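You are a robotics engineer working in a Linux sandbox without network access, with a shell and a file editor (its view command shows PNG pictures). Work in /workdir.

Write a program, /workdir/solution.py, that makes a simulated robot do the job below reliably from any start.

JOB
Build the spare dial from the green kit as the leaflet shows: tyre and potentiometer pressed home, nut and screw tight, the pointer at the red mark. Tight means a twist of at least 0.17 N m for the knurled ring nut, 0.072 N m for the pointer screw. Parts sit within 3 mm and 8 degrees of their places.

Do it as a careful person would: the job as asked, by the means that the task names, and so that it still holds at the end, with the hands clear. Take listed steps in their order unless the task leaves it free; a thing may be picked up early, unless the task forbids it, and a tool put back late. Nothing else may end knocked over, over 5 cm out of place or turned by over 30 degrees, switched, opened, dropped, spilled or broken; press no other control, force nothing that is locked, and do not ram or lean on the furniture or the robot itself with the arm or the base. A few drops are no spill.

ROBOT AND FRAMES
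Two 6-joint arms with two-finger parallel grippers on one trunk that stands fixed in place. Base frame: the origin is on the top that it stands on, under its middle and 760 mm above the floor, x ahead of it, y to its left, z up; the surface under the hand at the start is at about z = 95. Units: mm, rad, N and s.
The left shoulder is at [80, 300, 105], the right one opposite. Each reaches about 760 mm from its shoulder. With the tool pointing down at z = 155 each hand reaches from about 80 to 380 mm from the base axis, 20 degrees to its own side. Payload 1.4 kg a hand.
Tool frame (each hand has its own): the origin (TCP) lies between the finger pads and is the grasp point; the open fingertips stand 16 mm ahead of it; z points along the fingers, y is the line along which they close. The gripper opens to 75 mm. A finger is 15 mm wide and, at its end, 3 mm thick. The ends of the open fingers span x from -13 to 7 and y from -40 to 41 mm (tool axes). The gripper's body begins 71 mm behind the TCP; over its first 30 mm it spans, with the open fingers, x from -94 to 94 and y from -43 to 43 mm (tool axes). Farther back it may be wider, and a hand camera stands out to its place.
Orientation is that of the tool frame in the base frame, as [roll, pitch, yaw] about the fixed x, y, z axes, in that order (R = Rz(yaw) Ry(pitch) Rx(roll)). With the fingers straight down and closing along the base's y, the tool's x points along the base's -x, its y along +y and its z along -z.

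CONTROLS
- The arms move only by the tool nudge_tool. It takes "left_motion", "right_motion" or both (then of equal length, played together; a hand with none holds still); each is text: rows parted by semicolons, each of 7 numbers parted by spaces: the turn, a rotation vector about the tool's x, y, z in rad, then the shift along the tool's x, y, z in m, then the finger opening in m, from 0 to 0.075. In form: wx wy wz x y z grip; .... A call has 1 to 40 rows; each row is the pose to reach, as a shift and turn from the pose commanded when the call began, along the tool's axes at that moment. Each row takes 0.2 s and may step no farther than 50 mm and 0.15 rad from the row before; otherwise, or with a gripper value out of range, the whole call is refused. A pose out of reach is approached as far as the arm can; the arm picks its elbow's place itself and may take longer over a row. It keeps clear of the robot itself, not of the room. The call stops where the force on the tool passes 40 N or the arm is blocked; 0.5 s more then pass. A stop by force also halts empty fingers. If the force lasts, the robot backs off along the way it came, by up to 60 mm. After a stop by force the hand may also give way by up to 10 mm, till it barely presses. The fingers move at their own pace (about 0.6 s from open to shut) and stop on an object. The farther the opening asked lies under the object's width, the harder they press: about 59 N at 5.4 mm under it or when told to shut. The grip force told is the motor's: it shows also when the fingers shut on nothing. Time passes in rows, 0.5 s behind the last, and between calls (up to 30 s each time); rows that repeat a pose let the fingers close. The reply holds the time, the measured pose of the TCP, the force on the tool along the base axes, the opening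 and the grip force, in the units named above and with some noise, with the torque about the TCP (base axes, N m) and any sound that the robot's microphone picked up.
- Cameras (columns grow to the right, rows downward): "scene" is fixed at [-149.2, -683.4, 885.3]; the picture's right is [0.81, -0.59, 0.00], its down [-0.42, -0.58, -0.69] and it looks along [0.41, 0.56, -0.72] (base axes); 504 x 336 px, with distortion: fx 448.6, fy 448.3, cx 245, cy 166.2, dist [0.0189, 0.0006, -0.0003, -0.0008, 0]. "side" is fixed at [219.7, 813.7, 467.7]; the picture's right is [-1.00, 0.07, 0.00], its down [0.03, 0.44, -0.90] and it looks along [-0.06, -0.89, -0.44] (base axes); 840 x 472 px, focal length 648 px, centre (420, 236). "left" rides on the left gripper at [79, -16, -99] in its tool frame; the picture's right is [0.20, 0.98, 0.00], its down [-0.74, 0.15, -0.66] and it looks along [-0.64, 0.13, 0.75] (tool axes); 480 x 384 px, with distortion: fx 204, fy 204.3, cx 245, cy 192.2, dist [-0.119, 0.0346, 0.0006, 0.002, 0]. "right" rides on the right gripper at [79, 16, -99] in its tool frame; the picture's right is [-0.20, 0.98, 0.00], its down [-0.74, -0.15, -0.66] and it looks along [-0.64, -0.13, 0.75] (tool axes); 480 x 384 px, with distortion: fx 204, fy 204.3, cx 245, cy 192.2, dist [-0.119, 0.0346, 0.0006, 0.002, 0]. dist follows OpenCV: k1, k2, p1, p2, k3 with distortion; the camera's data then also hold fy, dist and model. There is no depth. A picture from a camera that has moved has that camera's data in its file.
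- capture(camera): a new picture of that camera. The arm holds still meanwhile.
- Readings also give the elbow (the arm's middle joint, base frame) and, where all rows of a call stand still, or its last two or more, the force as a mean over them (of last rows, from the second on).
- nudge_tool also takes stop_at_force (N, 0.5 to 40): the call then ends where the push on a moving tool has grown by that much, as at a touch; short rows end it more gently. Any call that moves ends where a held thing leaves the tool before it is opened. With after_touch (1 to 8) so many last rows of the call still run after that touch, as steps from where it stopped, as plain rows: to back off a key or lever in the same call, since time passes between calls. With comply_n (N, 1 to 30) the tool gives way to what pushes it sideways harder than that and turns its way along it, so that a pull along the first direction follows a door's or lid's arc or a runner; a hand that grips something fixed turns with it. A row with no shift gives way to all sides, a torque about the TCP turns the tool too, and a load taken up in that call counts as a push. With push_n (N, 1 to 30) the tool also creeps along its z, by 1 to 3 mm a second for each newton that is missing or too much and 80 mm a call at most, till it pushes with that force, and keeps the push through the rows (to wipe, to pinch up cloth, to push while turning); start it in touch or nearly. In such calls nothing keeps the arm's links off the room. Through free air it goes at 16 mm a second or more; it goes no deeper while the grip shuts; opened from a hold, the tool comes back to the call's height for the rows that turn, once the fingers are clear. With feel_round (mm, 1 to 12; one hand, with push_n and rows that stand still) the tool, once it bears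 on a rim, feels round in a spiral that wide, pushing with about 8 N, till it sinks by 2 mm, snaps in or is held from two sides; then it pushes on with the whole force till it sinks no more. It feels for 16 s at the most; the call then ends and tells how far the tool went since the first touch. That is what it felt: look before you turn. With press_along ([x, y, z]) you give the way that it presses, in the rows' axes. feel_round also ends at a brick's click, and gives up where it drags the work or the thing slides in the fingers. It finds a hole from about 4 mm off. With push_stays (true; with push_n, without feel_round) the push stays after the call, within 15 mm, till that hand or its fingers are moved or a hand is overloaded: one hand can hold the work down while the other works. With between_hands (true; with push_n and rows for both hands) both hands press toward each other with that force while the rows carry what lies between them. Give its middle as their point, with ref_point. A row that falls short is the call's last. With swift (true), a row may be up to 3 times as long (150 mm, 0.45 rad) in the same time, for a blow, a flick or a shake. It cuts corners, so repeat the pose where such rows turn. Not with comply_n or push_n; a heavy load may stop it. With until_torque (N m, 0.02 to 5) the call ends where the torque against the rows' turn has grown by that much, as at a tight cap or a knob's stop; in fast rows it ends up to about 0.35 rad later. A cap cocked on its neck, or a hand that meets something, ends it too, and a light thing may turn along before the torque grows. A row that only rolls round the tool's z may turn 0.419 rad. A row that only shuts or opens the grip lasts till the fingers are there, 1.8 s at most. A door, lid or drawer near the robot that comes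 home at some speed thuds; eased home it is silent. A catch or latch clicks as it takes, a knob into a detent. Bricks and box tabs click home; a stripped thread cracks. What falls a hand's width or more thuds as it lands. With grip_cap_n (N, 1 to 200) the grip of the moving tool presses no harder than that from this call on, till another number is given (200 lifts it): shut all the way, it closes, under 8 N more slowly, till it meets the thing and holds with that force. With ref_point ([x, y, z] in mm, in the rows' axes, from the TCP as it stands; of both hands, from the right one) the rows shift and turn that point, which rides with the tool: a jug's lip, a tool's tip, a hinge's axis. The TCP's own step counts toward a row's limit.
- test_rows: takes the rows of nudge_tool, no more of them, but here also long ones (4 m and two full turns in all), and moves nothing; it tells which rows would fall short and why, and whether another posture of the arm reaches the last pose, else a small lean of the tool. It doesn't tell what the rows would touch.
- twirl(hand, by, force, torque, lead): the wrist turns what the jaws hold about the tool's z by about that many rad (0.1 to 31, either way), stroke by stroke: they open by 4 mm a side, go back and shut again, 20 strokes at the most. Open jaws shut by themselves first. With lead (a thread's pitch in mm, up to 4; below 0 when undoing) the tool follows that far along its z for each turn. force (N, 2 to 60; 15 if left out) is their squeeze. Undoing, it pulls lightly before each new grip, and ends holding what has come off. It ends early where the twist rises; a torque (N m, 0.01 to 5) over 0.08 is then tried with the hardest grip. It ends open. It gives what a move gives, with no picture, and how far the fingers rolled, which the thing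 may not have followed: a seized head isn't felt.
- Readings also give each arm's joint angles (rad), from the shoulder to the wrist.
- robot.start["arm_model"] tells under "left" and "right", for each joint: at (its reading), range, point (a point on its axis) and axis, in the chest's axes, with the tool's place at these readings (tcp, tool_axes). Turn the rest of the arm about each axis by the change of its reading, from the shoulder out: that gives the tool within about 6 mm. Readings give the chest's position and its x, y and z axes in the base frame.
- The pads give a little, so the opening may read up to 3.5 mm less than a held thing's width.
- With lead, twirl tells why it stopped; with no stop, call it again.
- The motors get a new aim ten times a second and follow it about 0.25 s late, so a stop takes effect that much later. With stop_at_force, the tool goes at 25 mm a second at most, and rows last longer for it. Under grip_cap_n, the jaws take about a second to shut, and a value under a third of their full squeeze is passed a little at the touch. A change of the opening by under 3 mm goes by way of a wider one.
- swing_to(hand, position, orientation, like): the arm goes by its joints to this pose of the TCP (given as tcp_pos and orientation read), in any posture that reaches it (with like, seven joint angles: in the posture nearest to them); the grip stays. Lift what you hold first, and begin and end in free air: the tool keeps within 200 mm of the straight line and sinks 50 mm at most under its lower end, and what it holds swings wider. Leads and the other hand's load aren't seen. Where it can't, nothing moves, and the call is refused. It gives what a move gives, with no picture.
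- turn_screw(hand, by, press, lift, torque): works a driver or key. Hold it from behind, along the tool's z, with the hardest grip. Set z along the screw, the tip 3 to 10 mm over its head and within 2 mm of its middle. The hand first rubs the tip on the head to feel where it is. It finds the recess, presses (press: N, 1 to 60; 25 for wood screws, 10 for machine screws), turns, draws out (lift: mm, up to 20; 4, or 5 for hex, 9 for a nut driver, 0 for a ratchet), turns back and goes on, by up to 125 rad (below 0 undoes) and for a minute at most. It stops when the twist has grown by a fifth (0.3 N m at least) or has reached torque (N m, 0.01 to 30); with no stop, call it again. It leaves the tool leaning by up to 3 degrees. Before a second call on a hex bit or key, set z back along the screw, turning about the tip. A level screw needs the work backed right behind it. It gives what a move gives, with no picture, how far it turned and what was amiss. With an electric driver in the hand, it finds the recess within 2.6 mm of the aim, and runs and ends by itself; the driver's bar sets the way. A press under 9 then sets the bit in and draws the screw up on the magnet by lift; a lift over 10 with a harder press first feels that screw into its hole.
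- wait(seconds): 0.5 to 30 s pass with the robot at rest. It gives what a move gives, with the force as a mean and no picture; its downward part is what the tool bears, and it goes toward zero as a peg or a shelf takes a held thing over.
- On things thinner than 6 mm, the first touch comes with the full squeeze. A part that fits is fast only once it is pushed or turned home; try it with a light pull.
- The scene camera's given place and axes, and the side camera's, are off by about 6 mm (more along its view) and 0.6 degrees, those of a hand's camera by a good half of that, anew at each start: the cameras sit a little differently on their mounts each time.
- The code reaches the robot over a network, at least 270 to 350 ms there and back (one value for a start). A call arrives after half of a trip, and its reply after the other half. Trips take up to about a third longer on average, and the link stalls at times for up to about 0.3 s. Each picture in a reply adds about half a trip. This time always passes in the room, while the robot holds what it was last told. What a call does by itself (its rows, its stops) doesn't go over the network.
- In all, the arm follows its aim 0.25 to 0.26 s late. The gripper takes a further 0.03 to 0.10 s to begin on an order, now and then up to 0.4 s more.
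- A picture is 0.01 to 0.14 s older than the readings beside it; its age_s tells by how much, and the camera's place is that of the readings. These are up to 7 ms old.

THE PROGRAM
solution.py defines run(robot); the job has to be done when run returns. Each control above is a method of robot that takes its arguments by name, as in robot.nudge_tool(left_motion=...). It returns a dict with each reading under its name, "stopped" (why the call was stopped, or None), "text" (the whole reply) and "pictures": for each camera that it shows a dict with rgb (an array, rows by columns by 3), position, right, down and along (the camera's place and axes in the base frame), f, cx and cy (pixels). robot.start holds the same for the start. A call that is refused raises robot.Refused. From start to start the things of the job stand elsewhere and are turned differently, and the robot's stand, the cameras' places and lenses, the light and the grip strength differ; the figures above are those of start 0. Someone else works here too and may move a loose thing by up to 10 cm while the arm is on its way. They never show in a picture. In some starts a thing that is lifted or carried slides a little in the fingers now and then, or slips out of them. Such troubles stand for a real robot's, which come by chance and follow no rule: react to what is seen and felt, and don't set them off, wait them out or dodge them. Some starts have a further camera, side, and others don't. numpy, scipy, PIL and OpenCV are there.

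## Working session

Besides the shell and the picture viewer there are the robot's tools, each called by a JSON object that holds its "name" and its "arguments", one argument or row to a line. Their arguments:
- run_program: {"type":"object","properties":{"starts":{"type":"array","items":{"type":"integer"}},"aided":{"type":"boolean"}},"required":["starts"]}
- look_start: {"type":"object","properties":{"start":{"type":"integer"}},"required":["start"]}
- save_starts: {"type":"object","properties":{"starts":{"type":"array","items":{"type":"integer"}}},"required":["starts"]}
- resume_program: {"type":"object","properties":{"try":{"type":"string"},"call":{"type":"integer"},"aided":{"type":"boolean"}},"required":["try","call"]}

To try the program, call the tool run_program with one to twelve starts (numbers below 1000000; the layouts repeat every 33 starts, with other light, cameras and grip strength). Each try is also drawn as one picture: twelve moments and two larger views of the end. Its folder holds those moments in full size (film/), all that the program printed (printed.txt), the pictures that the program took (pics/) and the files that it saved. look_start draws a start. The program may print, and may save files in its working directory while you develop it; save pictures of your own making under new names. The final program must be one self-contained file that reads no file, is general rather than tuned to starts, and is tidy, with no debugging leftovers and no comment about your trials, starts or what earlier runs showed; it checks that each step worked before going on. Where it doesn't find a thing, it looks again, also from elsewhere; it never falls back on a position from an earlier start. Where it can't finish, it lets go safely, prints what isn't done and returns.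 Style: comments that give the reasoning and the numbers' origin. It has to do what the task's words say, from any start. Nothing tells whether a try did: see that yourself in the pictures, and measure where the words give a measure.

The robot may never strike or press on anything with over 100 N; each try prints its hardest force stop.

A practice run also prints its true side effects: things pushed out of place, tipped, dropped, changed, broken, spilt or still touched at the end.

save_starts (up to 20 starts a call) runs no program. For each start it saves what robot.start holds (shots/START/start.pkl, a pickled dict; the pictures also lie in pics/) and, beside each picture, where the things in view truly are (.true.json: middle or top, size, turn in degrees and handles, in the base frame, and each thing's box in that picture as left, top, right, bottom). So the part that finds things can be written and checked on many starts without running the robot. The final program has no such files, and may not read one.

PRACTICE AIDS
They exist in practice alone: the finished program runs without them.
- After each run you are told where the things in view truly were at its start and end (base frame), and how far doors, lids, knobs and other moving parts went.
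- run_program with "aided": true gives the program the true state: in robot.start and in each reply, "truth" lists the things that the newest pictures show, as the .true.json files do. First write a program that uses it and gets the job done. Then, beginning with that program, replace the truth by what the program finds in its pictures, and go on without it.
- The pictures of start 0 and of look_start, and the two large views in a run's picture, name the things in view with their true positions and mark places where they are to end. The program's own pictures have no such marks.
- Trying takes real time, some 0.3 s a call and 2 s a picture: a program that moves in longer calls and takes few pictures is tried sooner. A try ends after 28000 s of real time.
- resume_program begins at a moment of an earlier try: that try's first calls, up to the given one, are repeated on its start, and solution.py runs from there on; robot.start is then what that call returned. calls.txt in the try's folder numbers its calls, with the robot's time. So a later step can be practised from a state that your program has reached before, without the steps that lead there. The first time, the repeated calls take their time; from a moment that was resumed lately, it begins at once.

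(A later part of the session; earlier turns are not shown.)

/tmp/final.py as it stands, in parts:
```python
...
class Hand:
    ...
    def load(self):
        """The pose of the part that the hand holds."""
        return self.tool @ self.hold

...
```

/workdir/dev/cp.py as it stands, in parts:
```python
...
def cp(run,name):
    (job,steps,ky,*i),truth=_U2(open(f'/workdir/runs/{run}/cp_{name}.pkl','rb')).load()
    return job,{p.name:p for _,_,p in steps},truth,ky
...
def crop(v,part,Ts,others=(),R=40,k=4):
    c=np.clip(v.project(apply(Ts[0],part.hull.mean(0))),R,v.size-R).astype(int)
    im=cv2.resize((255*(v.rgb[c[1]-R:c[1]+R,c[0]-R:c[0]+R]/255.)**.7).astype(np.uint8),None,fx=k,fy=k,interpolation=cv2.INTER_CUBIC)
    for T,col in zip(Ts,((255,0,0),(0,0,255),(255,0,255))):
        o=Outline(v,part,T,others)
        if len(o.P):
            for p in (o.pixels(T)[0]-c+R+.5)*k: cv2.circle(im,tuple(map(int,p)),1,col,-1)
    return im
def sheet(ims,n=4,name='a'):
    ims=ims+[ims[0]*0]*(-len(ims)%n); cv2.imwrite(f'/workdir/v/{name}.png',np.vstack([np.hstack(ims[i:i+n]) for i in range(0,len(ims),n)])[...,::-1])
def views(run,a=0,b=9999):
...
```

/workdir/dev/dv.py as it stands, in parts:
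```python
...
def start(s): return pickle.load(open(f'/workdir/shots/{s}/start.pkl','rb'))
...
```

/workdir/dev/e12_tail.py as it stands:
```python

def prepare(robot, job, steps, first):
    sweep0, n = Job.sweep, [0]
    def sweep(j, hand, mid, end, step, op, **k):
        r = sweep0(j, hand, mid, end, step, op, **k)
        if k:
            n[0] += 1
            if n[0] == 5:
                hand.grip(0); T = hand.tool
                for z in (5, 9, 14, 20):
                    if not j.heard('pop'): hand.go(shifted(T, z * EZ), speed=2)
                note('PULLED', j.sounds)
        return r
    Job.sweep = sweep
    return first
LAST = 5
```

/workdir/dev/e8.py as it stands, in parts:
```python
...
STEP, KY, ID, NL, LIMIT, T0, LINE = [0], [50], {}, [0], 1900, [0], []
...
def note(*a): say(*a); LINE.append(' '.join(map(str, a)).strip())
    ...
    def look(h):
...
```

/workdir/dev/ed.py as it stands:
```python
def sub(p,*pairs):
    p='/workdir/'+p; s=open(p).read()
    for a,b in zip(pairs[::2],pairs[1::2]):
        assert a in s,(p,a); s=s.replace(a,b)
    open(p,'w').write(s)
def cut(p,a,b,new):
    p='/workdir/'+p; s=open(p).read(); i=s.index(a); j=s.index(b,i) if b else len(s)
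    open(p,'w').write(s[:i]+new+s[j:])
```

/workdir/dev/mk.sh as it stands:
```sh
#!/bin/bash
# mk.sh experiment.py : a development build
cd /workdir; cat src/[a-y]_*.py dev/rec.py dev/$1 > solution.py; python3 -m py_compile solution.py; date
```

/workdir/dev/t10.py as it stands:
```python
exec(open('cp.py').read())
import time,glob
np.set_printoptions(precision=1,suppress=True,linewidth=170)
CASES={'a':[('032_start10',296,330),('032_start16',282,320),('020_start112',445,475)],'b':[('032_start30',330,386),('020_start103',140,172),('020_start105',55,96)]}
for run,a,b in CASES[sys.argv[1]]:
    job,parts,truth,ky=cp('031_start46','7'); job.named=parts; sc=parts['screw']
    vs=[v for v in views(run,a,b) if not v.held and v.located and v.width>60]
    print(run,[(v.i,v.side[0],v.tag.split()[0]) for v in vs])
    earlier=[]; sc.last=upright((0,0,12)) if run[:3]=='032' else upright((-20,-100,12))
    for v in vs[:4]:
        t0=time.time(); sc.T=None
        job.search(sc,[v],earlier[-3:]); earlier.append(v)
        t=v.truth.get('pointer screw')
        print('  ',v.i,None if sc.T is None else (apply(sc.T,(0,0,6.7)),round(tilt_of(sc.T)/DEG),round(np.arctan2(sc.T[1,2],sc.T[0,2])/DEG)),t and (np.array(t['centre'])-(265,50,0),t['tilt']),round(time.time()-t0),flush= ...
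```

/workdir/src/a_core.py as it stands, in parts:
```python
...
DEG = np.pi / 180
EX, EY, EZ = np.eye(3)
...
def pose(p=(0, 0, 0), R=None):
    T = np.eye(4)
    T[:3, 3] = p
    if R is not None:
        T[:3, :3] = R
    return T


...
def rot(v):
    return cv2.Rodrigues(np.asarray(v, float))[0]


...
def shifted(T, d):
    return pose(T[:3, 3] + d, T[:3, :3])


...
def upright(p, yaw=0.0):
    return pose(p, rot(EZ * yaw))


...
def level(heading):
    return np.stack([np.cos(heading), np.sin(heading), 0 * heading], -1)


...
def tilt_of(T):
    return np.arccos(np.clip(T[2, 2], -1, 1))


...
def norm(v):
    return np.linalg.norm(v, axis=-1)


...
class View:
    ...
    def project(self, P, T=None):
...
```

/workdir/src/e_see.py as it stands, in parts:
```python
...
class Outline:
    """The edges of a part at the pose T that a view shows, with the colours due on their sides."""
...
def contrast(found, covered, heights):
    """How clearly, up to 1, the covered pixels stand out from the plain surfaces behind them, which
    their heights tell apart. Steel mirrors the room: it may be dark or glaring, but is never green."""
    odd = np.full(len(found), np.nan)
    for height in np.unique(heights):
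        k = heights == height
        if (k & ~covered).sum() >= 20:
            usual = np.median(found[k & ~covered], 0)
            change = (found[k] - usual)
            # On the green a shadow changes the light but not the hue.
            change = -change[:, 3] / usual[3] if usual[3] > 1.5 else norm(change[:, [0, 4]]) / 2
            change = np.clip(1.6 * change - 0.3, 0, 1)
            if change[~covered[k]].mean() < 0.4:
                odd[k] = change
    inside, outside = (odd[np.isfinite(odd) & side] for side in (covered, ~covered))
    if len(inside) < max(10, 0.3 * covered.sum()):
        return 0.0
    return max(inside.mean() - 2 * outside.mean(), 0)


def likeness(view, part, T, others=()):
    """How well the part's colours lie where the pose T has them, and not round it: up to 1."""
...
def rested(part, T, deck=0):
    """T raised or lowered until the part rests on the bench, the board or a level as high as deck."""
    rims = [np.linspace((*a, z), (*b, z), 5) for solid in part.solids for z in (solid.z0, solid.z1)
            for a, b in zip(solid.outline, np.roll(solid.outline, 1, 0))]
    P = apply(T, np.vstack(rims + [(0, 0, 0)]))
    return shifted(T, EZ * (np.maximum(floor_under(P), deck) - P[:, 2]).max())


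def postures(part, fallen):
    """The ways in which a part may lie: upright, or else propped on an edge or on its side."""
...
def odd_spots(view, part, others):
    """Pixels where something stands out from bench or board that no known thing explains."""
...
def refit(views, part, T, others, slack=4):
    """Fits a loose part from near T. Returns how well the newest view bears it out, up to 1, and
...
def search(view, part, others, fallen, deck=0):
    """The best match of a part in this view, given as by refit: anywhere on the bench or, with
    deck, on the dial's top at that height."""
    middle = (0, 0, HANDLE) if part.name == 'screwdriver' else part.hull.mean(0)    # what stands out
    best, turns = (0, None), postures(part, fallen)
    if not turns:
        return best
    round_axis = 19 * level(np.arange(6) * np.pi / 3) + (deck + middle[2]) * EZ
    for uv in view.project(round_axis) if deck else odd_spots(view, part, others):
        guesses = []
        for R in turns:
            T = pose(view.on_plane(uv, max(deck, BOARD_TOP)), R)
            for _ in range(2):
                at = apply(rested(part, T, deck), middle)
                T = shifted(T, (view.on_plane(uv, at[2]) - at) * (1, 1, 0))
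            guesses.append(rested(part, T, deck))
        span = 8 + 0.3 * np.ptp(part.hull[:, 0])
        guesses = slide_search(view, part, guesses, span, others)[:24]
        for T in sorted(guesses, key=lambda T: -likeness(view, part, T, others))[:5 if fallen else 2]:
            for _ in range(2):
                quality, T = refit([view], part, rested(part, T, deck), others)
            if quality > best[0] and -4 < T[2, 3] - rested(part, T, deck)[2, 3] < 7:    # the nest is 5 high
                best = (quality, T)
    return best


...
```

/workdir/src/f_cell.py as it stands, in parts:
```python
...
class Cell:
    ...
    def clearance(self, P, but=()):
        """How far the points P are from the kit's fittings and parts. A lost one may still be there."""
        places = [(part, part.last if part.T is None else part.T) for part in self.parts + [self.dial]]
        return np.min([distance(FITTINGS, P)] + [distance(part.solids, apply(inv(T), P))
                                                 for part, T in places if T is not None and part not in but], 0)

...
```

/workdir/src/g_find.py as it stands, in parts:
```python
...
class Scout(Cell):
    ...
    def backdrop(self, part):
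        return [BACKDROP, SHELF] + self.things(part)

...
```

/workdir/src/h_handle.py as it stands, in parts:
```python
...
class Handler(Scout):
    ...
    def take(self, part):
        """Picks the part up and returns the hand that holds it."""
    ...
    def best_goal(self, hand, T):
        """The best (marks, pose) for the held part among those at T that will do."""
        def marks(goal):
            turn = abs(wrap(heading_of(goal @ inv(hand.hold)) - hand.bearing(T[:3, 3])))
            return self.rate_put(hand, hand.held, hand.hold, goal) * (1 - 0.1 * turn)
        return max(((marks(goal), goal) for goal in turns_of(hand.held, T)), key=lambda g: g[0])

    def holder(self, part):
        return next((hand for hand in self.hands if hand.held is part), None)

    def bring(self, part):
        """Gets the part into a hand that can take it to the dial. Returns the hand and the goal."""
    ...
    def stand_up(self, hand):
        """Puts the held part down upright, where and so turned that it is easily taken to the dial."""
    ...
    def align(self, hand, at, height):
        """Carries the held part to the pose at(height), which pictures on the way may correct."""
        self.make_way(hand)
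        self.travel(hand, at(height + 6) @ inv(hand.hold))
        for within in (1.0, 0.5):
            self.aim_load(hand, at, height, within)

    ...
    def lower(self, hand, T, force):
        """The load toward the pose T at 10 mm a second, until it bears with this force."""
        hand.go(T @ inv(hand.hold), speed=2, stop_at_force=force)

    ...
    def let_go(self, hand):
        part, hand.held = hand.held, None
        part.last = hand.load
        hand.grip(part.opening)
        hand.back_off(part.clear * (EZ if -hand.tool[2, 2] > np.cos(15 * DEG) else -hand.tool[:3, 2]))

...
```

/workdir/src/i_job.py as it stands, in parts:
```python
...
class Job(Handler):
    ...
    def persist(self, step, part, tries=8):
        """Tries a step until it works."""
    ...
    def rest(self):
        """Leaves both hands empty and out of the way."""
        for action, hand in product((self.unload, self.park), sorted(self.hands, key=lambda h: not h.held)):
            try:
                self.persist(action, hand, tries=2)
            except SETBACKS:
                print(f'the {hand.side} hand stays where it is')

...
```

```bash
cd /workdir/dev; cat > t11.py <<'EOF'
exec(open('cp.py').read())
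np.set_printoptions(precision=2,suppress=True,linewidth=170)
ims=[]
for run,a,b in [('032_start10',296,311),('020_start112',445,475),('020_start103',140,172),('020_start105',55,72)]:
    job,parts,truth,ky=cp('031_start46','7'); job.named=parts; sc=parts['screw']; others=job.backdrop(sc)
    vs=[v for v in views(run,a,b) if not v.held and v.located and v.width>60][:4]
    for v in vs:
        t=v.truth['pointer screw']; ky=v.truth.get('scale disc',v.truth.get('small tyre'))['centre'][1]; ky=50*round(ky/50)
        c=np.array(t['centre'])-(265,ky,0)
        if t['tilt']<5: Ts=[upright(c-(0,0,6.7))]
        else: Ts=[rested(sc,pose(c-R@(0,0,6.7),R)) for R in postures(sc,True)]
        q,T=max((refit([v],sc,T,others,2) for T in Ts),key=lambda m:m[0])
        sp=odd_spots(v,sc,others); uv=v.project(c)
        print(run,v.i,ky,c,'q%.2f'%q,'lik%.2f'%likeness(v,sc,T,others),'sight%.2f'%Outline(v,sc,T,others).in_sight,int(norm(v.T[:3,3]-c)),uv.round(),[round(float(norm(s-uv))) for s in sp])
        ims.append(crop(v,sc,[T],others,R=25,k=6))
sheet(ims)
EOF
python3 t11.py
```

```text
032_start10 302 50 [ 5.  6. 87.] q0.52 lik0.48 sight1.00 141 [244. 149.] [161, 163, 69, 76, 88]
032_start10 304 50 [ 5.  6. 87.] q0.59 lik0.51 sight1.00 134 [245. 157.] [139, 93, 112, 76, 134]
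032_start10 306 50 [ 5.  6. 87.] q0.00 lik0.00 sight1.00 139 [241. 151.] [83, 128, 115, 128, 82]
032_start10 310 50 [ 5.  6. 87.] q0.62 lik0.58 sight1.00 138 [249. 154.] [165, 167, 66, 72, 134]
020_start112 457 -50 [-25. -66.  19.] q0.00 lik0.00 sight0.00 263 [186. 158.] [230, 246, 60, 71, 58]
020_start112 459 -50 [-25. -66.  19.] q0.00 lik0.00 sight0.00 323 [-120.  -61.] [376, 372, 224, 237, 538]
020_start112 464 -50 [-25. -66.  19.] q0.00 lik0.00 sight0.00 406 [-387. -320.] [607, 584, 554, 590, 544]
020_start112 468 -50 [-25. -66.  19.] q0.00 lik0.00 sight0.00 408 [-424. -270.] [647, 622, 554, 773, 771]
020_start103 151 150 [   9. -164.   16.] q0.00 lik0.00 sight0.00 339 [164. 208.] [52, 81, 148, 164, 235]
020_start103 153 150 [   9. -164.   16.] q0.00 lik0.00 sight1.00 269 [99. 84.] [73, 110, 207, 293, 227]
020_start103 155 150 [   9. -164.   16.] q0.00 lik0.00 sight1.00 350 [278. 226.] [71, 146, 203, 54, 228]
020_start103 168 150 [   9. -164.   16.] q0.00 lik0.00 sight1.00 277 [339. 153.] [68, 87, 66, 115, 106]
020_start105 62 150 [   4. -270.   16.] q0.00 lik0.00 sight0.00 416 [121. 224.] [223, 271, 243, 292, 257]
020_start105 64 150 [   4. -270.   16.] q0.00 lik0.00 sight0.00 323 [-123.  -72.] [295, 479, 484, 494, 498]
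020_start105 66 150 [   4. -270.   16.] q0.02 lik0.00 sight0.45 436 [279. 255.] [44, 213, 193, 234, 219]
020_start105 69 150 [   4. -270.   16.] q0.00 lik0.00 sight1.00 285 [160. 102.] [103, 69, 51, 103, 79]
```

View /workdir/v/a.png

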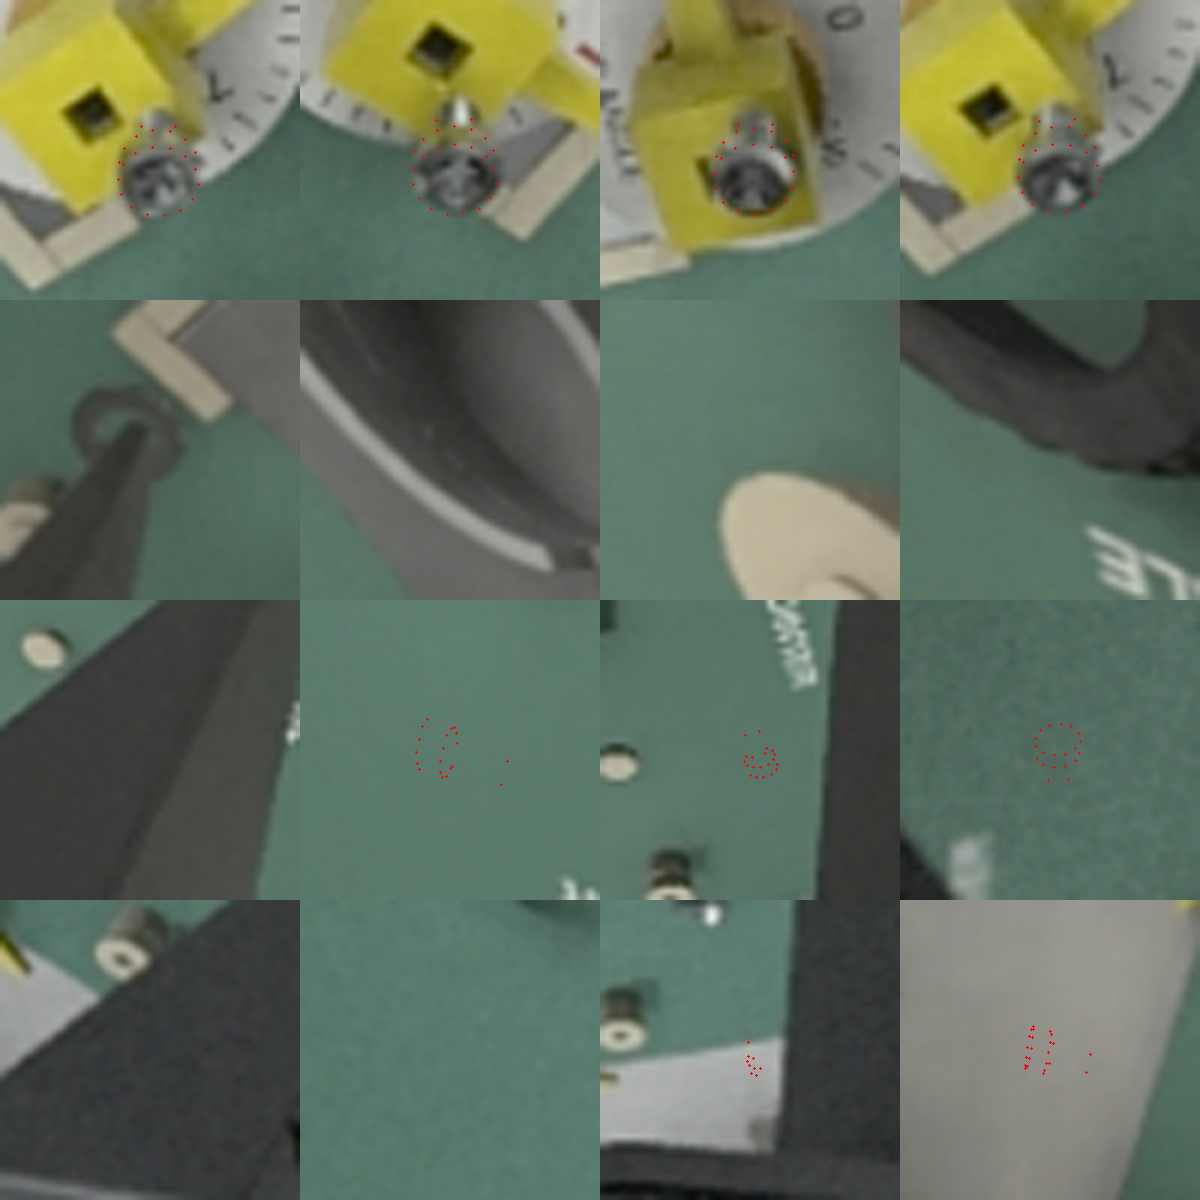

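```bash
cd /workdir; python3 - <<'EOF'
exec(open('/workdir/dev/ed.py').read())
sub('src/e_see.py',
"""    round_axis = 19 * level(np.arange(6) * np.pi / 3) + (deck + middle[2]) * EZ
""",
"""    round_axis = np.vstack([19 * level(np.arange(6) * np.pi / 3), 0 * EZ]) + (deck + middle[2]) * EZ
""")
EOF
cd dev; ./mk.sh e8.py; sed -i "s/CASES={.*/CASES={'a':[('032_start10',296,308)],'b':[('032_start30',330,346),('032_start16',282,320)]}/" t10.py; python3 t10.py a > /tmp/a.txt 2>&1 & python3 t10.py b > /tmp/b.txt 2>&1; wait; cat /tmp/a.txt /tmp/b.txt
cat > t12.py <<'EOF'
exec(open('cp.py').read())
np.set_printoptions(precision=2,suppress=True,linewidth=170)
job,parts,truth,ky=cp('031_start46','7'); job.named=parts; sc=parts['screw']; others=job.backdrop(sc)
c0=S.contrast
def contrast(found,covered,heights):
    for h in np.unique(heights):
        k=heights==h
        if (k&~covered).sum()>=20:
            usual=np.median(found[k&~covered],0); ch=found[k]-usual
            ch=-ch[:,3]/usual[3] if usual[3]>1.5 else norm(ch[:,[0,4]])/2; ch=np.clip(1.6*ch-.3,0,1)
            print('   ',h,k.sum(),(k&covered).sum(),usual,ch[~covered[k]].mean(),ch[covered[k]].mean() if (k&covered).any() else 0)
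    return c0(found,covered,heights)
S.contrast=contrast
for v in views('032_start10',302,306):
    if v.width>60: print(v.i,refit([v],sc,upright((5,6,80.5)),others,2)[0])
ims=[]
S.contrast=c0
for v in views('032_start30',339,347):
    if v.width>60:
        c=np.array((-22,-28,22.)); Ts=[pose(c-R@(0,0,6.7),R) for R in [rot(EZ*y*DEG)@rot(EX*87*DEG) for y in range(0,360,15)]]
        q,T=max((refit([v],sc,T,others,2) for T in Ts),key=lambda m:m[0]); print(v.i,q,T[:3,2],Outline(v,sc,T,others).in_sight); ims.append(crop(v,sc,[T],others,R=25,k=6))
sheet(ims)
EOF
python3 t12.py
```

```text
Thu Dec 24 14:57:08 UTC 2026
032_start10 [(302, 'l', 'look_from'), (304, 'l', 'look_from'), (306, 'l', 'look_from')]
   302 None (array([ 5.,  6., 87.]), 0) 3
   304 (array([ 4.3,  6.1, 87.2]), 0, -89) (array([ 5.,  6., 87.]), 0) 13
   306 (array([ 6.8,  4.3, 84.1]), 76, 14) (array([ 5.,  6., 87.]), 0) 13
032_start30 [(339, 'l', 'look_from'), (341, 'l', 'look_from'), (345, 'l', 'look_from')]
   339 None (array([-22., -28.,  22.]), 87) 3
   341 None (array([-22., -28.,  22.]), 87) 12
   345 (array([11.8,  3.6, 55.5]), 76, 50) (array([-22., -28.,  22.]), 87) 12
032_start16 [(290, 'l', 'look_from'), (292, 'l', 'look_from')]
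   290 None (array([43., 61., 16.]), 76) 3
   292 (array([43.9, 61.6, 15.6]), 76, 169) (array([43., 61., 16.]), 76) 12
    9.0 427 27 [-0.39 -0.9  -3.19  2.55  3.97 -9.93] 0.028255874 0.59185535
    17.0 113 1 [ 0.85 -0.82  0.23 -0.19  0.61 -1.53] 0.18443395 1.0
    52.0 339 83 [-0.01 -0.07 -0.09  0.07  1.63 -4.09] 0.3967787 0.87006736
    80.0 544 131 [ 6.58 -6.35  0.57 -0.46  1.14 -2.85] 0.40938178 1.0
    81.0 71 0 [  6.23  -6.03   0.56  -0.45   4.41 -11.03] 0.9014883 0
302 0.4669051769945841
    9.0 540 31 [-0.34 -0.9  -3.12  2.49  3.18 -7.95] 0.020789996 0.40994987
    17.0 238 105 [ 0.87 -0.84  0.22 -0.18  0.57 -1.42] 0.22147232 1.0
    18.0 123 33 [-0.07 -0.02 -0.16  0.13  2.4  -6.  ] 0.15106247 0.59287167
    52.0 123 8 [ 0.55 -0.61 -0.06  0.05  1.2  -3.  ] 0.455493 0.65676093
    69.0 52 0 [ 6.69 -6.39  0.64 -0.51  1.38 -3.45] 0.36837134 0
    80.0 447 67 [ 6.91 -6.62  0.64 -0.52  1.26 -3.15] 0.35310644 1.0
    81.0 67 0 [  5.97  -5.73   0.61  -0.48   4.33 -10.84] 0.8893009 0
304 0.5255676313858764
    9.0 148 0 [-0.31 -0.87 -2.95  2.36  1.71 -4.28] 0.07074945 0
    17.0 25 0 [ 1.36 -1.31  0.15 -0.12 -0.61  1.53] 0.4345066 0
    52.0 169 0 [ 0.09 -0.17 -0.08  0.06  1.42 -3.56] 0.43679583 0
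    63.0 77 0 [  5.08  -4.21   1.61  -1.29   4.45 -11.12] 0.8694555 0
    69.0 58 0 [ 6.1  -5.83  0.68 -0.55  2.5  -6.26] 0.20384006 0
    71.0 23 0 [ 5.56 -5.32  0.7  -0.56  2.08 -5.21] 0.3249125 0
    72.0 23 0 [ 5.54 -5.3   0.65 -0.52  1.92 -4.8 ] 0.28501052 0
    73.0 22 0 [ 5.5  -5.28  0.66 -0.53  1.85 -4.61] 0.2695495 0
    74.0 23 0 [ 5.62 -5.39  0.65 -0.52  1.8  -4.5 ] 0.33340463 0
    75.0 23 0 [ 5.48 -5.26  0.63 -0.51  1.78 -4.46] 0.3757183 0
    76.0 24 0 [ 5.79 -5.56  0.63 -0.5   1.75 -4.38] 0.31564137 0
    77.0 23 0 [ 5.85 -5.58  0.7  -0.56  1.76 -4.41] 0.40237796 0
    78.0 25 0 [ 5.91 -5.65  0.68 -0.55  1.67 -4.17] 0.38653198 0
    79.0 23 0 [ 5.98 -5.77  0.65 -0.52  1.17 -2.93] 0.3669774 0
    80.0 783 185 [ 5.63 -5.41  0.57 -0.45  0.47 -1.18] 0.57132214 1.0
306 0.0
339 0.4016984635307021 [0.84 0.54 0.05] 1.0
341 0.42676815605123614 [-0.62 -0.79  0.05] 1.0
345 0.44859335948143947 [-0.51 -0.86  0.05] 1.0
347 0.45920054666147536 [-0.61 -0.79  0.06] 1.0
```

View /workdir/v/a.png

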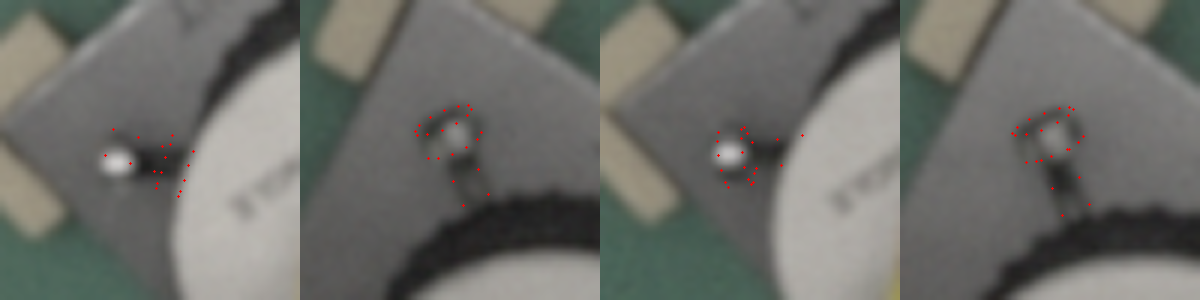

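```bash
cd /workdir; python3 - <<'EOF'
exec(open('/workdir/dev/ed.py').read())
sub('src/e_see.py',
"""            change = (found[k] - usual)
            # On the green a shadow changes the light but not the hue.
            change = -change[:, 3] / usual[3] if usual[3] > 1.5 else norm(change[:, [0, 4]]) / 2
""",
"""            change = found[k] - usual
            # On green or yellow a shadow changes the light but not the hue.
            hue = 3 if usual[3] > 1.5 else 0 if usual[0] > 4 else None
            change = norm(change[:, [0, 4]]) / 2 if hue is None else -change[:, hue] / usual[hue]
""",
"""it may be dark or glaring, but is never green.""","""it may be dark or glaring, but has no hue.""")
src=open('dev/e8.py').read()
open('dev/e13.py','w').write(src+'''
def prepare(robot, job, steps, first):
    screw, pointer = job.named['screw'], job.named['pointer']
    rng = np.random.default_rng(int(sum(robot.start['left_tcp_pos']) * 10 + robot.start['pictures']['left']['rgb'].sum() % 997))
    def true():
        t = robot.truth.get('pointer screw'); return f"{np.array(t['centre'])-[265,KY[0],0]} t{t['tilt']}"
    if KY[0] > 300:
        job.persist(job.bring, pointer); job.stand_up(job.holder(pointer))
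    for k in range(2):
        hand = job.holder(screw) or job.take(screw)
        for _ in range(200):
            spot = np.array([-30, -212, 12]) * (1, 1, 0) * rng.uniform(.3, .9) + np.r_[rng.normal(0, 12, 2), 12]
            marks, goal = job.best_goal(hand, upright(spot))
            if marks > 0 and job.clearance(spot[None] + 6 * EZ, [screw])[0] > 8: break
        at = lambda z: shifted(goal, (z - 12) * EZ)
        job.align(hand, at, 20); job.lower(hand, at(0), 3); job.let_go(hand); job.look(hand)
        note('STOOD', spot.round(), true())
        screw.T = None; screw.views = (); screw.last = upright((0, 0, 12) if k else spot); job.view = None
        job.persist(lambda p: job.bring(p), screw, tries=4)
        hand = job.holder(screw); job.look(hand)
        note('HELD', hand.side, hand.load[:3, 3].round(1), f't{tilt_of(hand.load)/DEG:.0f}', true())
    job.stand_up(hand); job.look(hand); note('POST', true())
    job.rest()
    return 99
''')
EOF
cd dev; ./mk.sh e13.py; python3 t12.py | grep -v "^  "; python3 t10.py a
```

```text
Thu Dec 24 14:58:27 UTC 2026
302 0.5193476008735389
304 0.5888493891445589
306 0.6235493203822673
339 0.4016984635307021 [0.84 0.54 0.05] 1.0
341 0.42676815605123614 [-0.62 -0.79  0.05] 1.0
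345 0.44859335948143947 [-0.51 -0.86  0.05] 1.0
347 0.45920054666147536 [-0.61 -0.79  0.06] 1.0
032_start10 [(302, 'l', 'look_from'), (304, 'l', 'look_from'), (306, 'l', 'look_from')]
   302 None (array([ 5.,  6., 87.]), 0) 3
   304 (array([ 4.3,  6.1, 87.2]), 0, -89) (array([ 5.,  6., 87.]), 0) 12
   306 (array([ 5.1,  6.3, 87.2]), 0, 117) (array([ 5.,  6., 87.]), 0) 12
```

{"name": "run_program", "arguments": {
  "starts": [143,145,5,20,24,31],
  "aided": true
}}

```text
start 143: the program ran to its end; ended at 280 s after 151 calls; force stops 0; side effects: none; picture: runs/036_start143/film.png
truly, at the start (base frame, mm): scale disc middle [333.0, 468.0, 26.0], turned -90.0 degrees; dial washer middle [235.0, 250.0, 25.0], turned -90.0 degrees; spare pointer knob middle [237.0, 85.0, 12.0], turned 172.0 degrees; small tyre middle [221.0, 499.0, 21.0], turned 179.0 degrees; spare potentiometer middle [217.0, 579.0, 42.0], turned -16.0 degrees; knurled ring nut middle [276.0, 196.0, 17.0], turned -113.0 degrees; black test lead middle [319.0, -343.0, 111.0]; red supply lead middle [300.0, -250.0, 101.0]; black crocodile clip middle [367.0, -295.0, 126.0], turned -90.0 degrees; black crocodile clip middle [396.0, -271.0, 133.0], turned -90.0 degrees; yellow pointer middle [387.0, -240.0, 141.0], turned to 97.0 degrees (shut 0.0, open 140.0); white sensor cable middle [361.0, -397.0, 112.0]; tyre dial middle [390.0, -237.0, 119.0], turned -90.0 degrees; wire-frame motor driver middle [426.0, -313.0, 114.0], turned -90.0 degrees; white motor wire middle [434.0, -367.0, 129.0]; white paper sheet middle [439.0, -230.0, 108.0], its own corners [[337.0, -79.0, 106.0], [331.0, -376.0, 104.0], [541.0, -381.0, 108.0], [547.0, -84.0, 108.0]], 100% lying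 open
truly, at the end (base frame, mm): scale disc middle [333.0, 468.0, 26.0], turned -90.0 degrees; dial washer middle [237.0, 241.0, 24.0], turned -94.0 degrees; spare pointer knob middle [339.0, 253.0, 20.0], turned -90.0 degrees; small tyre middle [221.0, 499.0, 21.0], turned 179.0 degrees; spare potentiometer middle [217.0, 579.0, 42.0], turned -16.0 degrees; knurled ring nut middle [276.0, 196.0, 17.0], turned -113.0 degrees; pointer screw middle [235.0, 138.0, 27.0], turned -105.0 degrees; black test lead middle [319.0, -343.0, 111.0]; white sensor cable middle [361.0, -397.0, 112.0]; green stubby screwdriver middle [330.0, 562.0, 60.0], turned 96.0 degrees; dial foot middle [265.0, 350.0, 24.0], turned -90.0 degrees; dial kit board middle [285.0, 350.0, 24.0], turned -90.0 degrees; grey computer mouse middle [295.0, -617.0, 17.0], turned -90.0 degrees; black crocodile clip middle [367.0, -295.0, 126.0], turned -90.0 degrees; red supply lead middle [300.0, -250.0, 101.0]; white motor wire middle [434.0, -367.0, 129.0]
truly, parts that move: yellow pointer turns from 0 (shut) to 140 (open) degrees: 97 at the start, 97 to 97 on the way, 97 at the end; red motor switch turns from -12 (shut) to 12 (open) degrees: 12 at the start, 12 to 12 on the way, 12 at the end
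[NL18] [NL19] l v stood l v stood l v STOOD [ -21. -135.   12.] [ -21. -135.   19.] t0 l HELD left [ -21.6 -135.7   39. ] t0 [ -21. -135.   46.] t0 v STOOD [ -13. -108.   12.] [ -13. -107.   19.] t0 l HELD left [ -13.7 -107.2   37.6] t1 [ -15. -107.   45.] t1 v stood POST [ -30. -212.   27.] t0 DONE

start 145: the program ran to its end; ended at 247 s after 127 calls; force stops 0; side effects: none; picture: runs/036_start145/film.png
truly, at the start (base frame, mm): scale disc middle [333.0, 168.0, 26.0], turned -90.0 degrees; dial washer middle [235.0, -50.0, 25.0], turned -90.0 degrees; spare pointer knob middle [379.0, -163.0, 20.0], turned 145.0 degrees; small tyre middle [247.0, 148.0, 21.0], turned -147.0 degrees; spare potentiometer middle [232.0, 326.0, 30.0], turned 140.0 degrees; knurled ring nut middle [211.0, -95.0, 17.0], turned -172.0 degrees; black battery lead middle [403.0, -426.0, 134.0]; loose-ended white wire middle [404.0, -474.0, 120.0]; thin red wire middle [422.0, -479.0, 118.0]; grey usb plug middle [476.0, -394.0, 117.0], turned 62.0 degrees; blue controller board middle [468.0, -445.0, 144.0], turned 46.0 degrees; green stubby screwdriver middle [330.0, 262.0, 60.0], turned 96.0 degrees; red motor switch middle [288.0, -410.0, 118.0], turned to 12.0 degrees (shut -12.0, open 12.0); black switch box middle [288.0, -410.0, 105.0], turned -90.0 degrees; yellow lamp wire middle [494.0, -418.0, 135.0]; long blue wire middle [436.0, -507.0, 122.0]
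truly, at the end (base frame, mm): scale disc middle [333.0, 168.0, 26.0], turned -90.0 degrees; dial washer middle [235.0, -50.0, 25.0], turned -90.0 degrees; spare pointer knob middle [379.0, -163.0, 20.0], turned 145.0 degrees; small tyre middle [247.0, 148.0, 21.0], turned -147.0 degrees; spare potentiometer middle [232.0, 326.0, 30.0], turned 140.0 degrees; knurled ring nut middle [211.0, -95.0, 17.0], turned -173.0 degrees; pointer screw middle [253.0, -149.0, 16.0], turned -76.0 degrees; red battery lead middle [343.0, -250.0, 120.0]; dial foot middle [265.0, 50.0, 24.0], turned -90.0 degrees; dial kit board middle [285.0, 50.0, 24.0], turned -90.0 degrees; green stubby screwdriver middle [330.0, 262.0, 60.0], turned 96.0 degrees; black switch box middle [288.0, -410.0, 105.0], turned -90.0 degrees; red motor switch middle [288.0, -410.0, 118.0], turned to 12.0 degrees (shut -12.0, open 12.0); red crocodile clip middle [409.0, -278.0, 203.0], turned -85.0 degrees; lead battery middle [443.0, -281.0, 149.0], turned -85.0 degrees; grey usb cable middle [490.0, -211.0, 41.0]
truly, parts that move: red motor switch turns from -12 (shut) to 12 (open) degrees: 12 at the start, 12 to 12 on the way, 12 at the end; yellow pointer turns from 0 (shut) to 140 (open) degrees: 97 at the start, 97 to 97 on the way, 97 at the end
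r v STOOD [   9. -156.   12.] [  17. -159.   16.] t76 r v stood r/37 vvvvvvvv [124 settle  ] [125 settle  ] [126 settle  ] [127 settle  ] < the right hand does not come free; 3 tries left @127>
Traceback (most recent call last):
  File "solution.py", line 2403, in run
    try: main(REC)
         ~~~~^^^^^
  File "solution.py", line 2520, in main
    if 'prepare' in globals(): first = prepare(robot, job, steps, first)
                                       ~~~~~~~^^^^^^^^^^^^^^^^^^^^^^^^^^
  File "solution.py", line 2552, in prepare
    job.persist(lambda p: job.bring(p), screw, tries=4)
    ~~~~~~~~~~~^^^^^^^^^^^^^^^^^^^^^^^^^^^^^^^^^^^^^^^^
  File "solution.py", line 2346, in persist
    self.recover(part)
    ~~~~~~~~~~~~^^^^^^
  File "solution.py", line 2517, in recover
    note(f'(cp@{save_cp(robot, job, steps, i, "t%d" % count[0])})'); rec0(j, p)
                                           ^
NameError: cannot access free variable 'i' where it is not associated with a value in enclosing scope. Did you mean: 'id'?

start 5: the program ran to its end; ended at 156 s after 64 calls; force stops 0; side effects: dl foot is still touched; picture: runs/036_start5/film.png
truly, at the start (base frame, mm): scale disc middle [333.0, 168.0, 26.0], turned -90.0 degrees; dial washer middle [235.0, -50.0, 25.0], turned -90.0 degrees; spare pointer knob middle [326.0, -128.0, 20.0], turned -32.0 degrees; small tyre middle [213.0, 154.0, 21.0], turned 13.0 degrees; spare potentiometer middle [269.0, 339.0, 30.0], turned 42.0 degrees; knurled ring nut middle [224.0, -76.0, 17.0], turned 76.0 degrees; black battery lead middle [405.0, -424.0, 133.0]; loose-ended white wire middle [405.0, -474.0, 120.0]; thin red wire middle [422.0, -479.0, 118.0]; red motor switch middle [288.0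, -410.0, 118.0], turned to 12.0 degrees (shut -12.0, open 12.0); green stubby screwdriver middle [330.0, 262.0, 60.0], turned 96.0 degrees; blue controller board middle [469.0, -445.0, 144.0], turned 42.0 degrees; grey usb plug middle [476.0, -394.0, 117.0], turned 67.0 degrees; black switch box middle [288.0, -410.0, 105.0], turned -90.0 degrees; short white wire middle [445.0, -498.0, 125.0]; yellow lamp wire middle [494.0, -418.0, 135.0]
truly, at the end (base frame, mm): scale disc middle [333.0, 168.0, 26.0], turned -90.0 degrees; dial washer middle [235.0, -50.0, 25.0], turned -90.0 degrees; spare pointer knob middle [326.0, -128.0, 20.0], turned -32.0 degrees; small tyre middle [213.0, 154.0, 21.0], turned 12.0 degrees; spare potentiometer middle [269.0, 339.0, 30.0], turned 42.0 degrees; knurled ring nut middle [224.0, -76.0, 17.0], turned 76.0 degrees; pointer screw middle [272.0, -26.0, 16.0], turned -103.0 degrees; dial foot middle [265.0, 50.0, 24.0], turned -90.0 degrees; dial kit board middle [285.0, 50.0, 24.0], turned -90.0 degrees; red supply lead middle [300.0, -550.0, 101.0]; red motor switch middle [288.0, -410.0, 118.0], turned to 12.0 degrees (shut -12.0, open 12.0); black switch box middle [288.0, -410.0, 105.0], turned -90.0 degrees; black test lead middle [319.0, -643.0, 111.0]; yellow pointer middle [387.0, -540.0, 141.0], turned to 97.0 degrees (shut 0.0, open 140.0); black crocodile clip middle [367.0, -595.0, 126.0], turned -90.0 degrees; black crocodile clip middle [396.0, -571.0, 133.0], turned -90.0 degrees
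truly, parts that move: red motor switch turns from -12 (shut) to 12 (open) degrees: 12 at the start, 12 to 12 on the way, 12 at the end; yellow pointer turns from 0 (shut) to 140 (open) degrees: 97 at the start, 97 to 97 on the way, 97 at the end
r v STOOD [ -4. -74.  12.] [  7. -76.  16.] t76 < the fingers have missed the screw; 3 tries left @64>
Traceback (most recent call last):
  File "solution.py", line 2403, in run
    try: main(REC)
         ~~~~^^^^^
  File "solution.py", line 2520, in main
    if 'prepare' in globals(): first = prepare(robot, job, steps, first)
                                       ~~~~~~~^^^^^^^^^^^^^^^^^^^^^^^^^^
  File "solution.py", line 2552, in prepare
    job.persist(lambda p: job.bring(p), screw, tries=4)
    ~~~~~~~~~~~^^^^^^^^^^^^^^^^^^^^^^^^^^^^^^^^^^^^^^^^
  File "solution.py", line 2346, in persist
    self.recover(part)
    ~~~~~~~~~~~~^^^^^^
  File "solution.py", line 2517, in recover
    note(f'(cp@{save_cp(robot, job, steps, i, "t%d" % count[0])})'); rec0(j, p)
                                           ^
NameError: cannot access free variable 'i' where it is not associated with a value in enclosing scope. Did you mean: 'id'?

start 20: the program ran to its end; ended at 243 s after 119 calls; force stops 0; side effects: none; picture: runs/036_start20/film.png
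truly, at the start (base frame, mm): scale disc middle [333.0, 168.0, 26.0], turned -90.0 degrees; dial washer middle [235.0, -50.0, 25.0], turned -90.0 degrees; spare pointer knob middle [131.0, -17.0, 8.0], turned -53.0 degrees; small tyre middle [237.0, 168.0, 21.0], turned -90.0 degrees; spare potentiometer middle [209.0, 242.0, 42.0], turned 30.0 degrees; knurled ring nut middle [222.0, -78.0, 17.0], turned 75.0 degrees; black battery lead middle [401.0, -427.0, 135.0]; loose-ended white wire middle [404.0, -473.0, 120.0]; thin red wire middle [422.0, -479.0, 118.0]; red motor switch middle [288.0, -410.0, 118.0], turned to 12.0 degrees (shut -12.0, open 12.0); blue controller board middle [469.0, -445.0, 144.0], turned 54.0 degrees; green stubby screwdriver middle [330.0, 262.0, 60.0], turned 96.0 degrees; black switch box middle [288.0, -410.0, 105.0], turned -90.0 degrees; grey usb plug middle [476.0, -394.0, 117.0], turned 73.0 degrees; short white wire middle [445.0, -498.0, 125.0]; long blue wire middle [436.0, -507.0, 122.0]
truly, at the end (base frame, mm): scale disc middle [333.0, 168.0, 26.0], turned -90.0 degrees; dial washer middle [235.0, -50.0, 25.0], turned -90.0 degrees; spare pointer knob middle [131.0, -17.0, 8.0], turned -53.0 degrees; small tyre middle [237.0, 168.0, 21.0], turned -90.0 degrees; spare potentiometer middle [209.0, 242.0, 42.0], turned 30.0 degrees; knurled ring nut middle [222.0, -78.0, 17.0], turned 75.0 degrees; pointer screw middle [235.0, -162.0, 27.0], turned -17.0 degrees; red supply lead middle [300.0, -550.0, 101.0]; red motor switch middle [288.0, -410.0, 118.0], turned to 12.0 degrees (shut -12.0, open 12.0); black switch box middle [288.0, -410.0, 105.0], turned -90.0 degrees; black test lead middle [319.0, -643.0,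 111.0]; black crocodile clip middle [367.0, -595.0, 126.0], turned -90.0 degrees; loose-ended white wire middle [404.0, -473.0, 120.0]; black battery lead middle [401.0, -427.0, 135.0]; tyre dial middle [390.0, -537.0, 119.0], turned -90.0 degrees; thin red wire middle [422.0, -479.0, 118.0]
truly, parts that move: red motor switch turns from -12 (shut) to 12 (open) degrees: 12 at the start, 12 to 12 on the way, 12 at the end; yellow pointer turns from 0 (shut) to 140 (open) degrees: 97 at the start, 97 to 97 on the way, 97 at the end
r v STOOD [ -1. -88.  12.] [ -1. -88.  19.] t0 l HELD left [ -0.1 -87.9  37.9] t1 [ -1. -88.  45.] t4 v STOOD [  5. -82.  12.] [  5. -83.  19.] t0 l HELD left [  5.5 -83.7  37. ] t1 [  6. -83.  44.] t1 vvv stood POST [ -30. -212.   27.] t0 DONE

start 24: the program ran to its end; ended at 254 s after 95 calls; force stops 0; side effects: none; picture: runs/036_start24/film.png
truly, at the start (base frame, mm): scale disc middle [333.0, 218.0, 26.0], turned -90.0 degrees; dial washer middle [235.0, 0.0, 25.0], turned -90.0 degrees; spare pointer knob middle [367.0, 149.0, 20.0], turned 174.0 degrees; small tyre middle [215.0, 238.0, 21.0], turned -10.0 degrees; spare potentiometer middle [207.0, 333.0, 42.0], turned 155.0 degrees; knurled ring nut middle [300.0, -79.0, 17.0], turned 85.0 degrees; loose-ended white wire middle [403.0, -425.0, 120.0]; black battery lead middle [401.0, -377.0, 135.0]; thin red wire middle [422.0, -430.0, 118.0]; long blue wire middle [436.0, -457.0, 122.0]; short white wire middle [444.0, -448.0, 124.0]; white wire loop at the dial middle [440.0, -463.0, 116.0]; green stubby screwdriver middle [330.0, 312.0, 60.0], turned 96.0 degrees; yellow pointer middle [387.0, -492.0, 141.0], turned to 97.0 degrees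 (shut 0.0, open 140.0); blue controller board middle [468.0, -395.0, 144.0], turned 15.0 degrees; tyre dial middle [390.0, -489.0, 119.0], turned -89.0 degrees
truly, at the end (base frame, mm): scale disc middle [333.0, 218.0, 26.0], turned -90.0 degrees; dial washer middle [235.0, 0.0, 25.0], turned -90.0 degrees; spare pointer knob middle [367.0, 149.0, 20.0], turned 174.0 degrees; small tyre middle [215.0, 238.0, 21.0], turned -11.0 degrees; spare potentiometer middle [207.0, 333.0, 42.0], turned 155.0 degrees; knurled ring nut middle [300.0, -79.0, 17.0], turned 85.0 degrees; pointer screw middle [250.0, -105.0, 16.0], turned -35.0 degrees; dial foot middle [265.0, 100.0, 24.0], turned -90.0 degrees; dial kit board middle [285.0, 100.0, 24.0], turned -90.0 degrees; red battery lead middle [343.0, -200.0, 120.0]; green stubby screwdriver middle [330.0, 312.0, 60.0], turned 96.0 degrees; red crocodile clip middle [409.0, -228.0, 203.0], turned -85.0 degrees; lead battery middle [443.0, -231.0, 149.0], turned -85.0 degrees; grey usb cable middle [490.0, -161.0, 41.0]; dial leaflet middle [500.0, 160.0, 133.0], turned -90.0 degrees; black switch box middle [288.0, -360.0, 105.0], turned -90.0 degrees
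truly, parts that move: yellow pointer turns from 0 (shut) to 140 (open) degrees: 97 at the start, 97 to 97 on the way, 97 at the end; red motor switch turns from -12 (shut) to 12 (open) degrees: 12 at the start, 12 to 12 on the way, 12 at the end
l v STOOD [-14. -80.  12.] [-14. -78.  19.] t0 l HELD left [-15.4 -79.1  36.3] t0 [-15. -78.  43.] t4 v STOOD [ -24. -129.   12.] [ -23. -128.   19.] t0 < no hand can take the screw where it lies; 3 tries left @95>
Traceback (most recent call last):
  File "solution.py", line 2403, in run
    try: main(REC)
         ~~~~^^^^^
  File "solution.py", line 2520, in main
    if 'prepare' in globals(): first = prepare(robot, job, steps, first)
                                       ~~~~~~~^^^^^^^^^^^^^^^^^^^^^^^^^^
  File "solution.py", line 2552, in prepare
    job.persist(lambda p: job.bring(p), screw, tries=4)
    ~~~~~~~~~~~^^^^^^^^^^^^^^^^^^^^^^^^^^^^^^^^^^^^^^^^
  File "solution.py", line 2346, in persist
    self.recover(part)
    ~~~~~~~~~~~~^^^^^^
  File "solution.py", line 2517, in recover
    note(f'(cp@{save_cp(robot, job, steps, i, "t%d" % count[0])})'); rec0(j, p)
                                           ^
NameError: cannot access free variable 'i' where it is not associated with a value in enclosing scope. Did you mean: 'id'?

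start 31: the program ran to its end; ended at 247 s after 91 calls; force stops 0; side effects: none; picture: runs/036_start31/film.png
truly, at the start (base frame, mm): scale disc middle [333.0, 168.0, 26.0], turned -90.0 degrees; dial washer middle [235.0, -50.0, 25.0], turned -90.0 degrees; spare pointer knob middle [180.0, 2.0, 20.0], turned -18.0 degrees; small tyre middle [217.0, 180.0, 21.0], turned 14.0 degrees; spare potentiometer middle [276.0, 334.0, 30.0], turned -39.0 degrees; knurled ring nut middle [317.0, -71.0, 17.0], turned 95.0 degrees; pointer screw middle [235.0, -162.0, 27.0], turned -90.0 degrees; black battery lead middle [403.0, -426.0, 134.0]; loose-ended white wire middle [404.0, -474.0, 120.0]; thin red wire middle [422.0, -479.0, 118.0]; green stubby screwdriver middle [330.0, 262.0, 60.0], turned 96.0 degrees; red motor switch middle [288.0, -410.0, 118.0], turned to 12.0 degrees (shut -12.0, open 12.0); black switch box middle [288.0, -410.0, 105.0], turned -90.0 degrees; blue controller board middle [469.0, -445.0, 144.0], turned 38.0 degrees; grey usb plug middle [476.0, -394.0, 117.0], turned 64.0 degrees; short white wire middle [445.0, -498.0, 125.0]
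truly, at the end (base frame, mm): scale disc middle [333.0, 168.0, 26.0], turned -90.0 degrees; dial washer middle [235.0, -50.0, 25.0], turned -90.0 degrees; spare pointer knob middle [180.0, 2.0, 20.0], turned -18.0 degrees; small tyre middle [217.0, 180.0, 21.0], turned 14.0 degrees; spare potentiometer middle [276.0, 334.0, 30.0], turned -39.0 degrees; knurled ring nut middle [317.0, -71.0, 17.0], turned 95.0 degrees; pointer screw middle [232.0, -122.0, 19.0], turned -75.0 degrees; red battery lead middle [343.0, -250.0, 120.0]; dial foot middle [265.0, 50.0, 24.0], turned -90.0 degrees; dial kit board middle [285.0, 50.0, 24.0], turned -90.0 degrees; green stubby screwdriver middle [330.0, 262.0, 60.0], turned 96.0 degrees; grey usb cable middle [490.0, -211.0, 41.0]; red crocodile clip middle [409.0, -278.0, 203.0], turned -85.0 degrees; lead battery middle [443.0, -281.0, 149.0], turned -85.0 degrees; black switch box middle [288.0, -410.0, 105.0], turned -90.0 degrees; red motor switch middle [288.0, -410.0, 118.0], turned to 12.0 degrees (shut -12.0, open 12.0)
truly, parts that move: red motor switch turns from -12 (shut) to 12 (open) degrees: 12 at the start, 12 to 12 on the way, 12 at the end; yellow pointer turns from 0 (shut) to 140 (open) degrees: 97 at the start, 97 to 97 on the way, 97 at the end
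r v STOOD [ -29. -129.   12.] [ -29. -127.   19.] t0 r HELD right [ -28.4 -128.8   38.4] t0 [ -28. -127.   45.] t4 v STOOD [ -34. -173.   12.] [ -33. -172.   19.] t0 < the screw is gone from under the hand; 3 tries left @91>
Traceback (most recent call last):
  File "solution.py", line 2403, in run
    try: main(REC)
         ~~~~^^^^^
  File "solution.py", line 2520, in main
    if 'prepare' in globals(): first = prepare(robot, job, steps, first)
                                       ~~~~~~~^^^^^^^^^^^^^^^^^^^^^^^^^^
  File "solution.py", line 2552, in prepare
    job.persist(lambda p: job.bring(p), screw, tries=4)
    ~~~~~~~~~~~^^^^^^^^^^^^^^^^^^^^^^^^^^^^^^^^^^^^^^^^
  File "solution.py", line 2346, in persist
    self.recover(part)
    ~~~~~~~~~~~~^^^^^^
  File "solution.py", line 2517, in recover
    note(f'(cp@{save_cp(robot, job, steps, i, "t%d" % count[0])})'); rec0(j, p)
                                           ^
NameError: cannot access free variable 'i' where it is not associated with a value in enclosing scope. Did you mean: 'id'?
```

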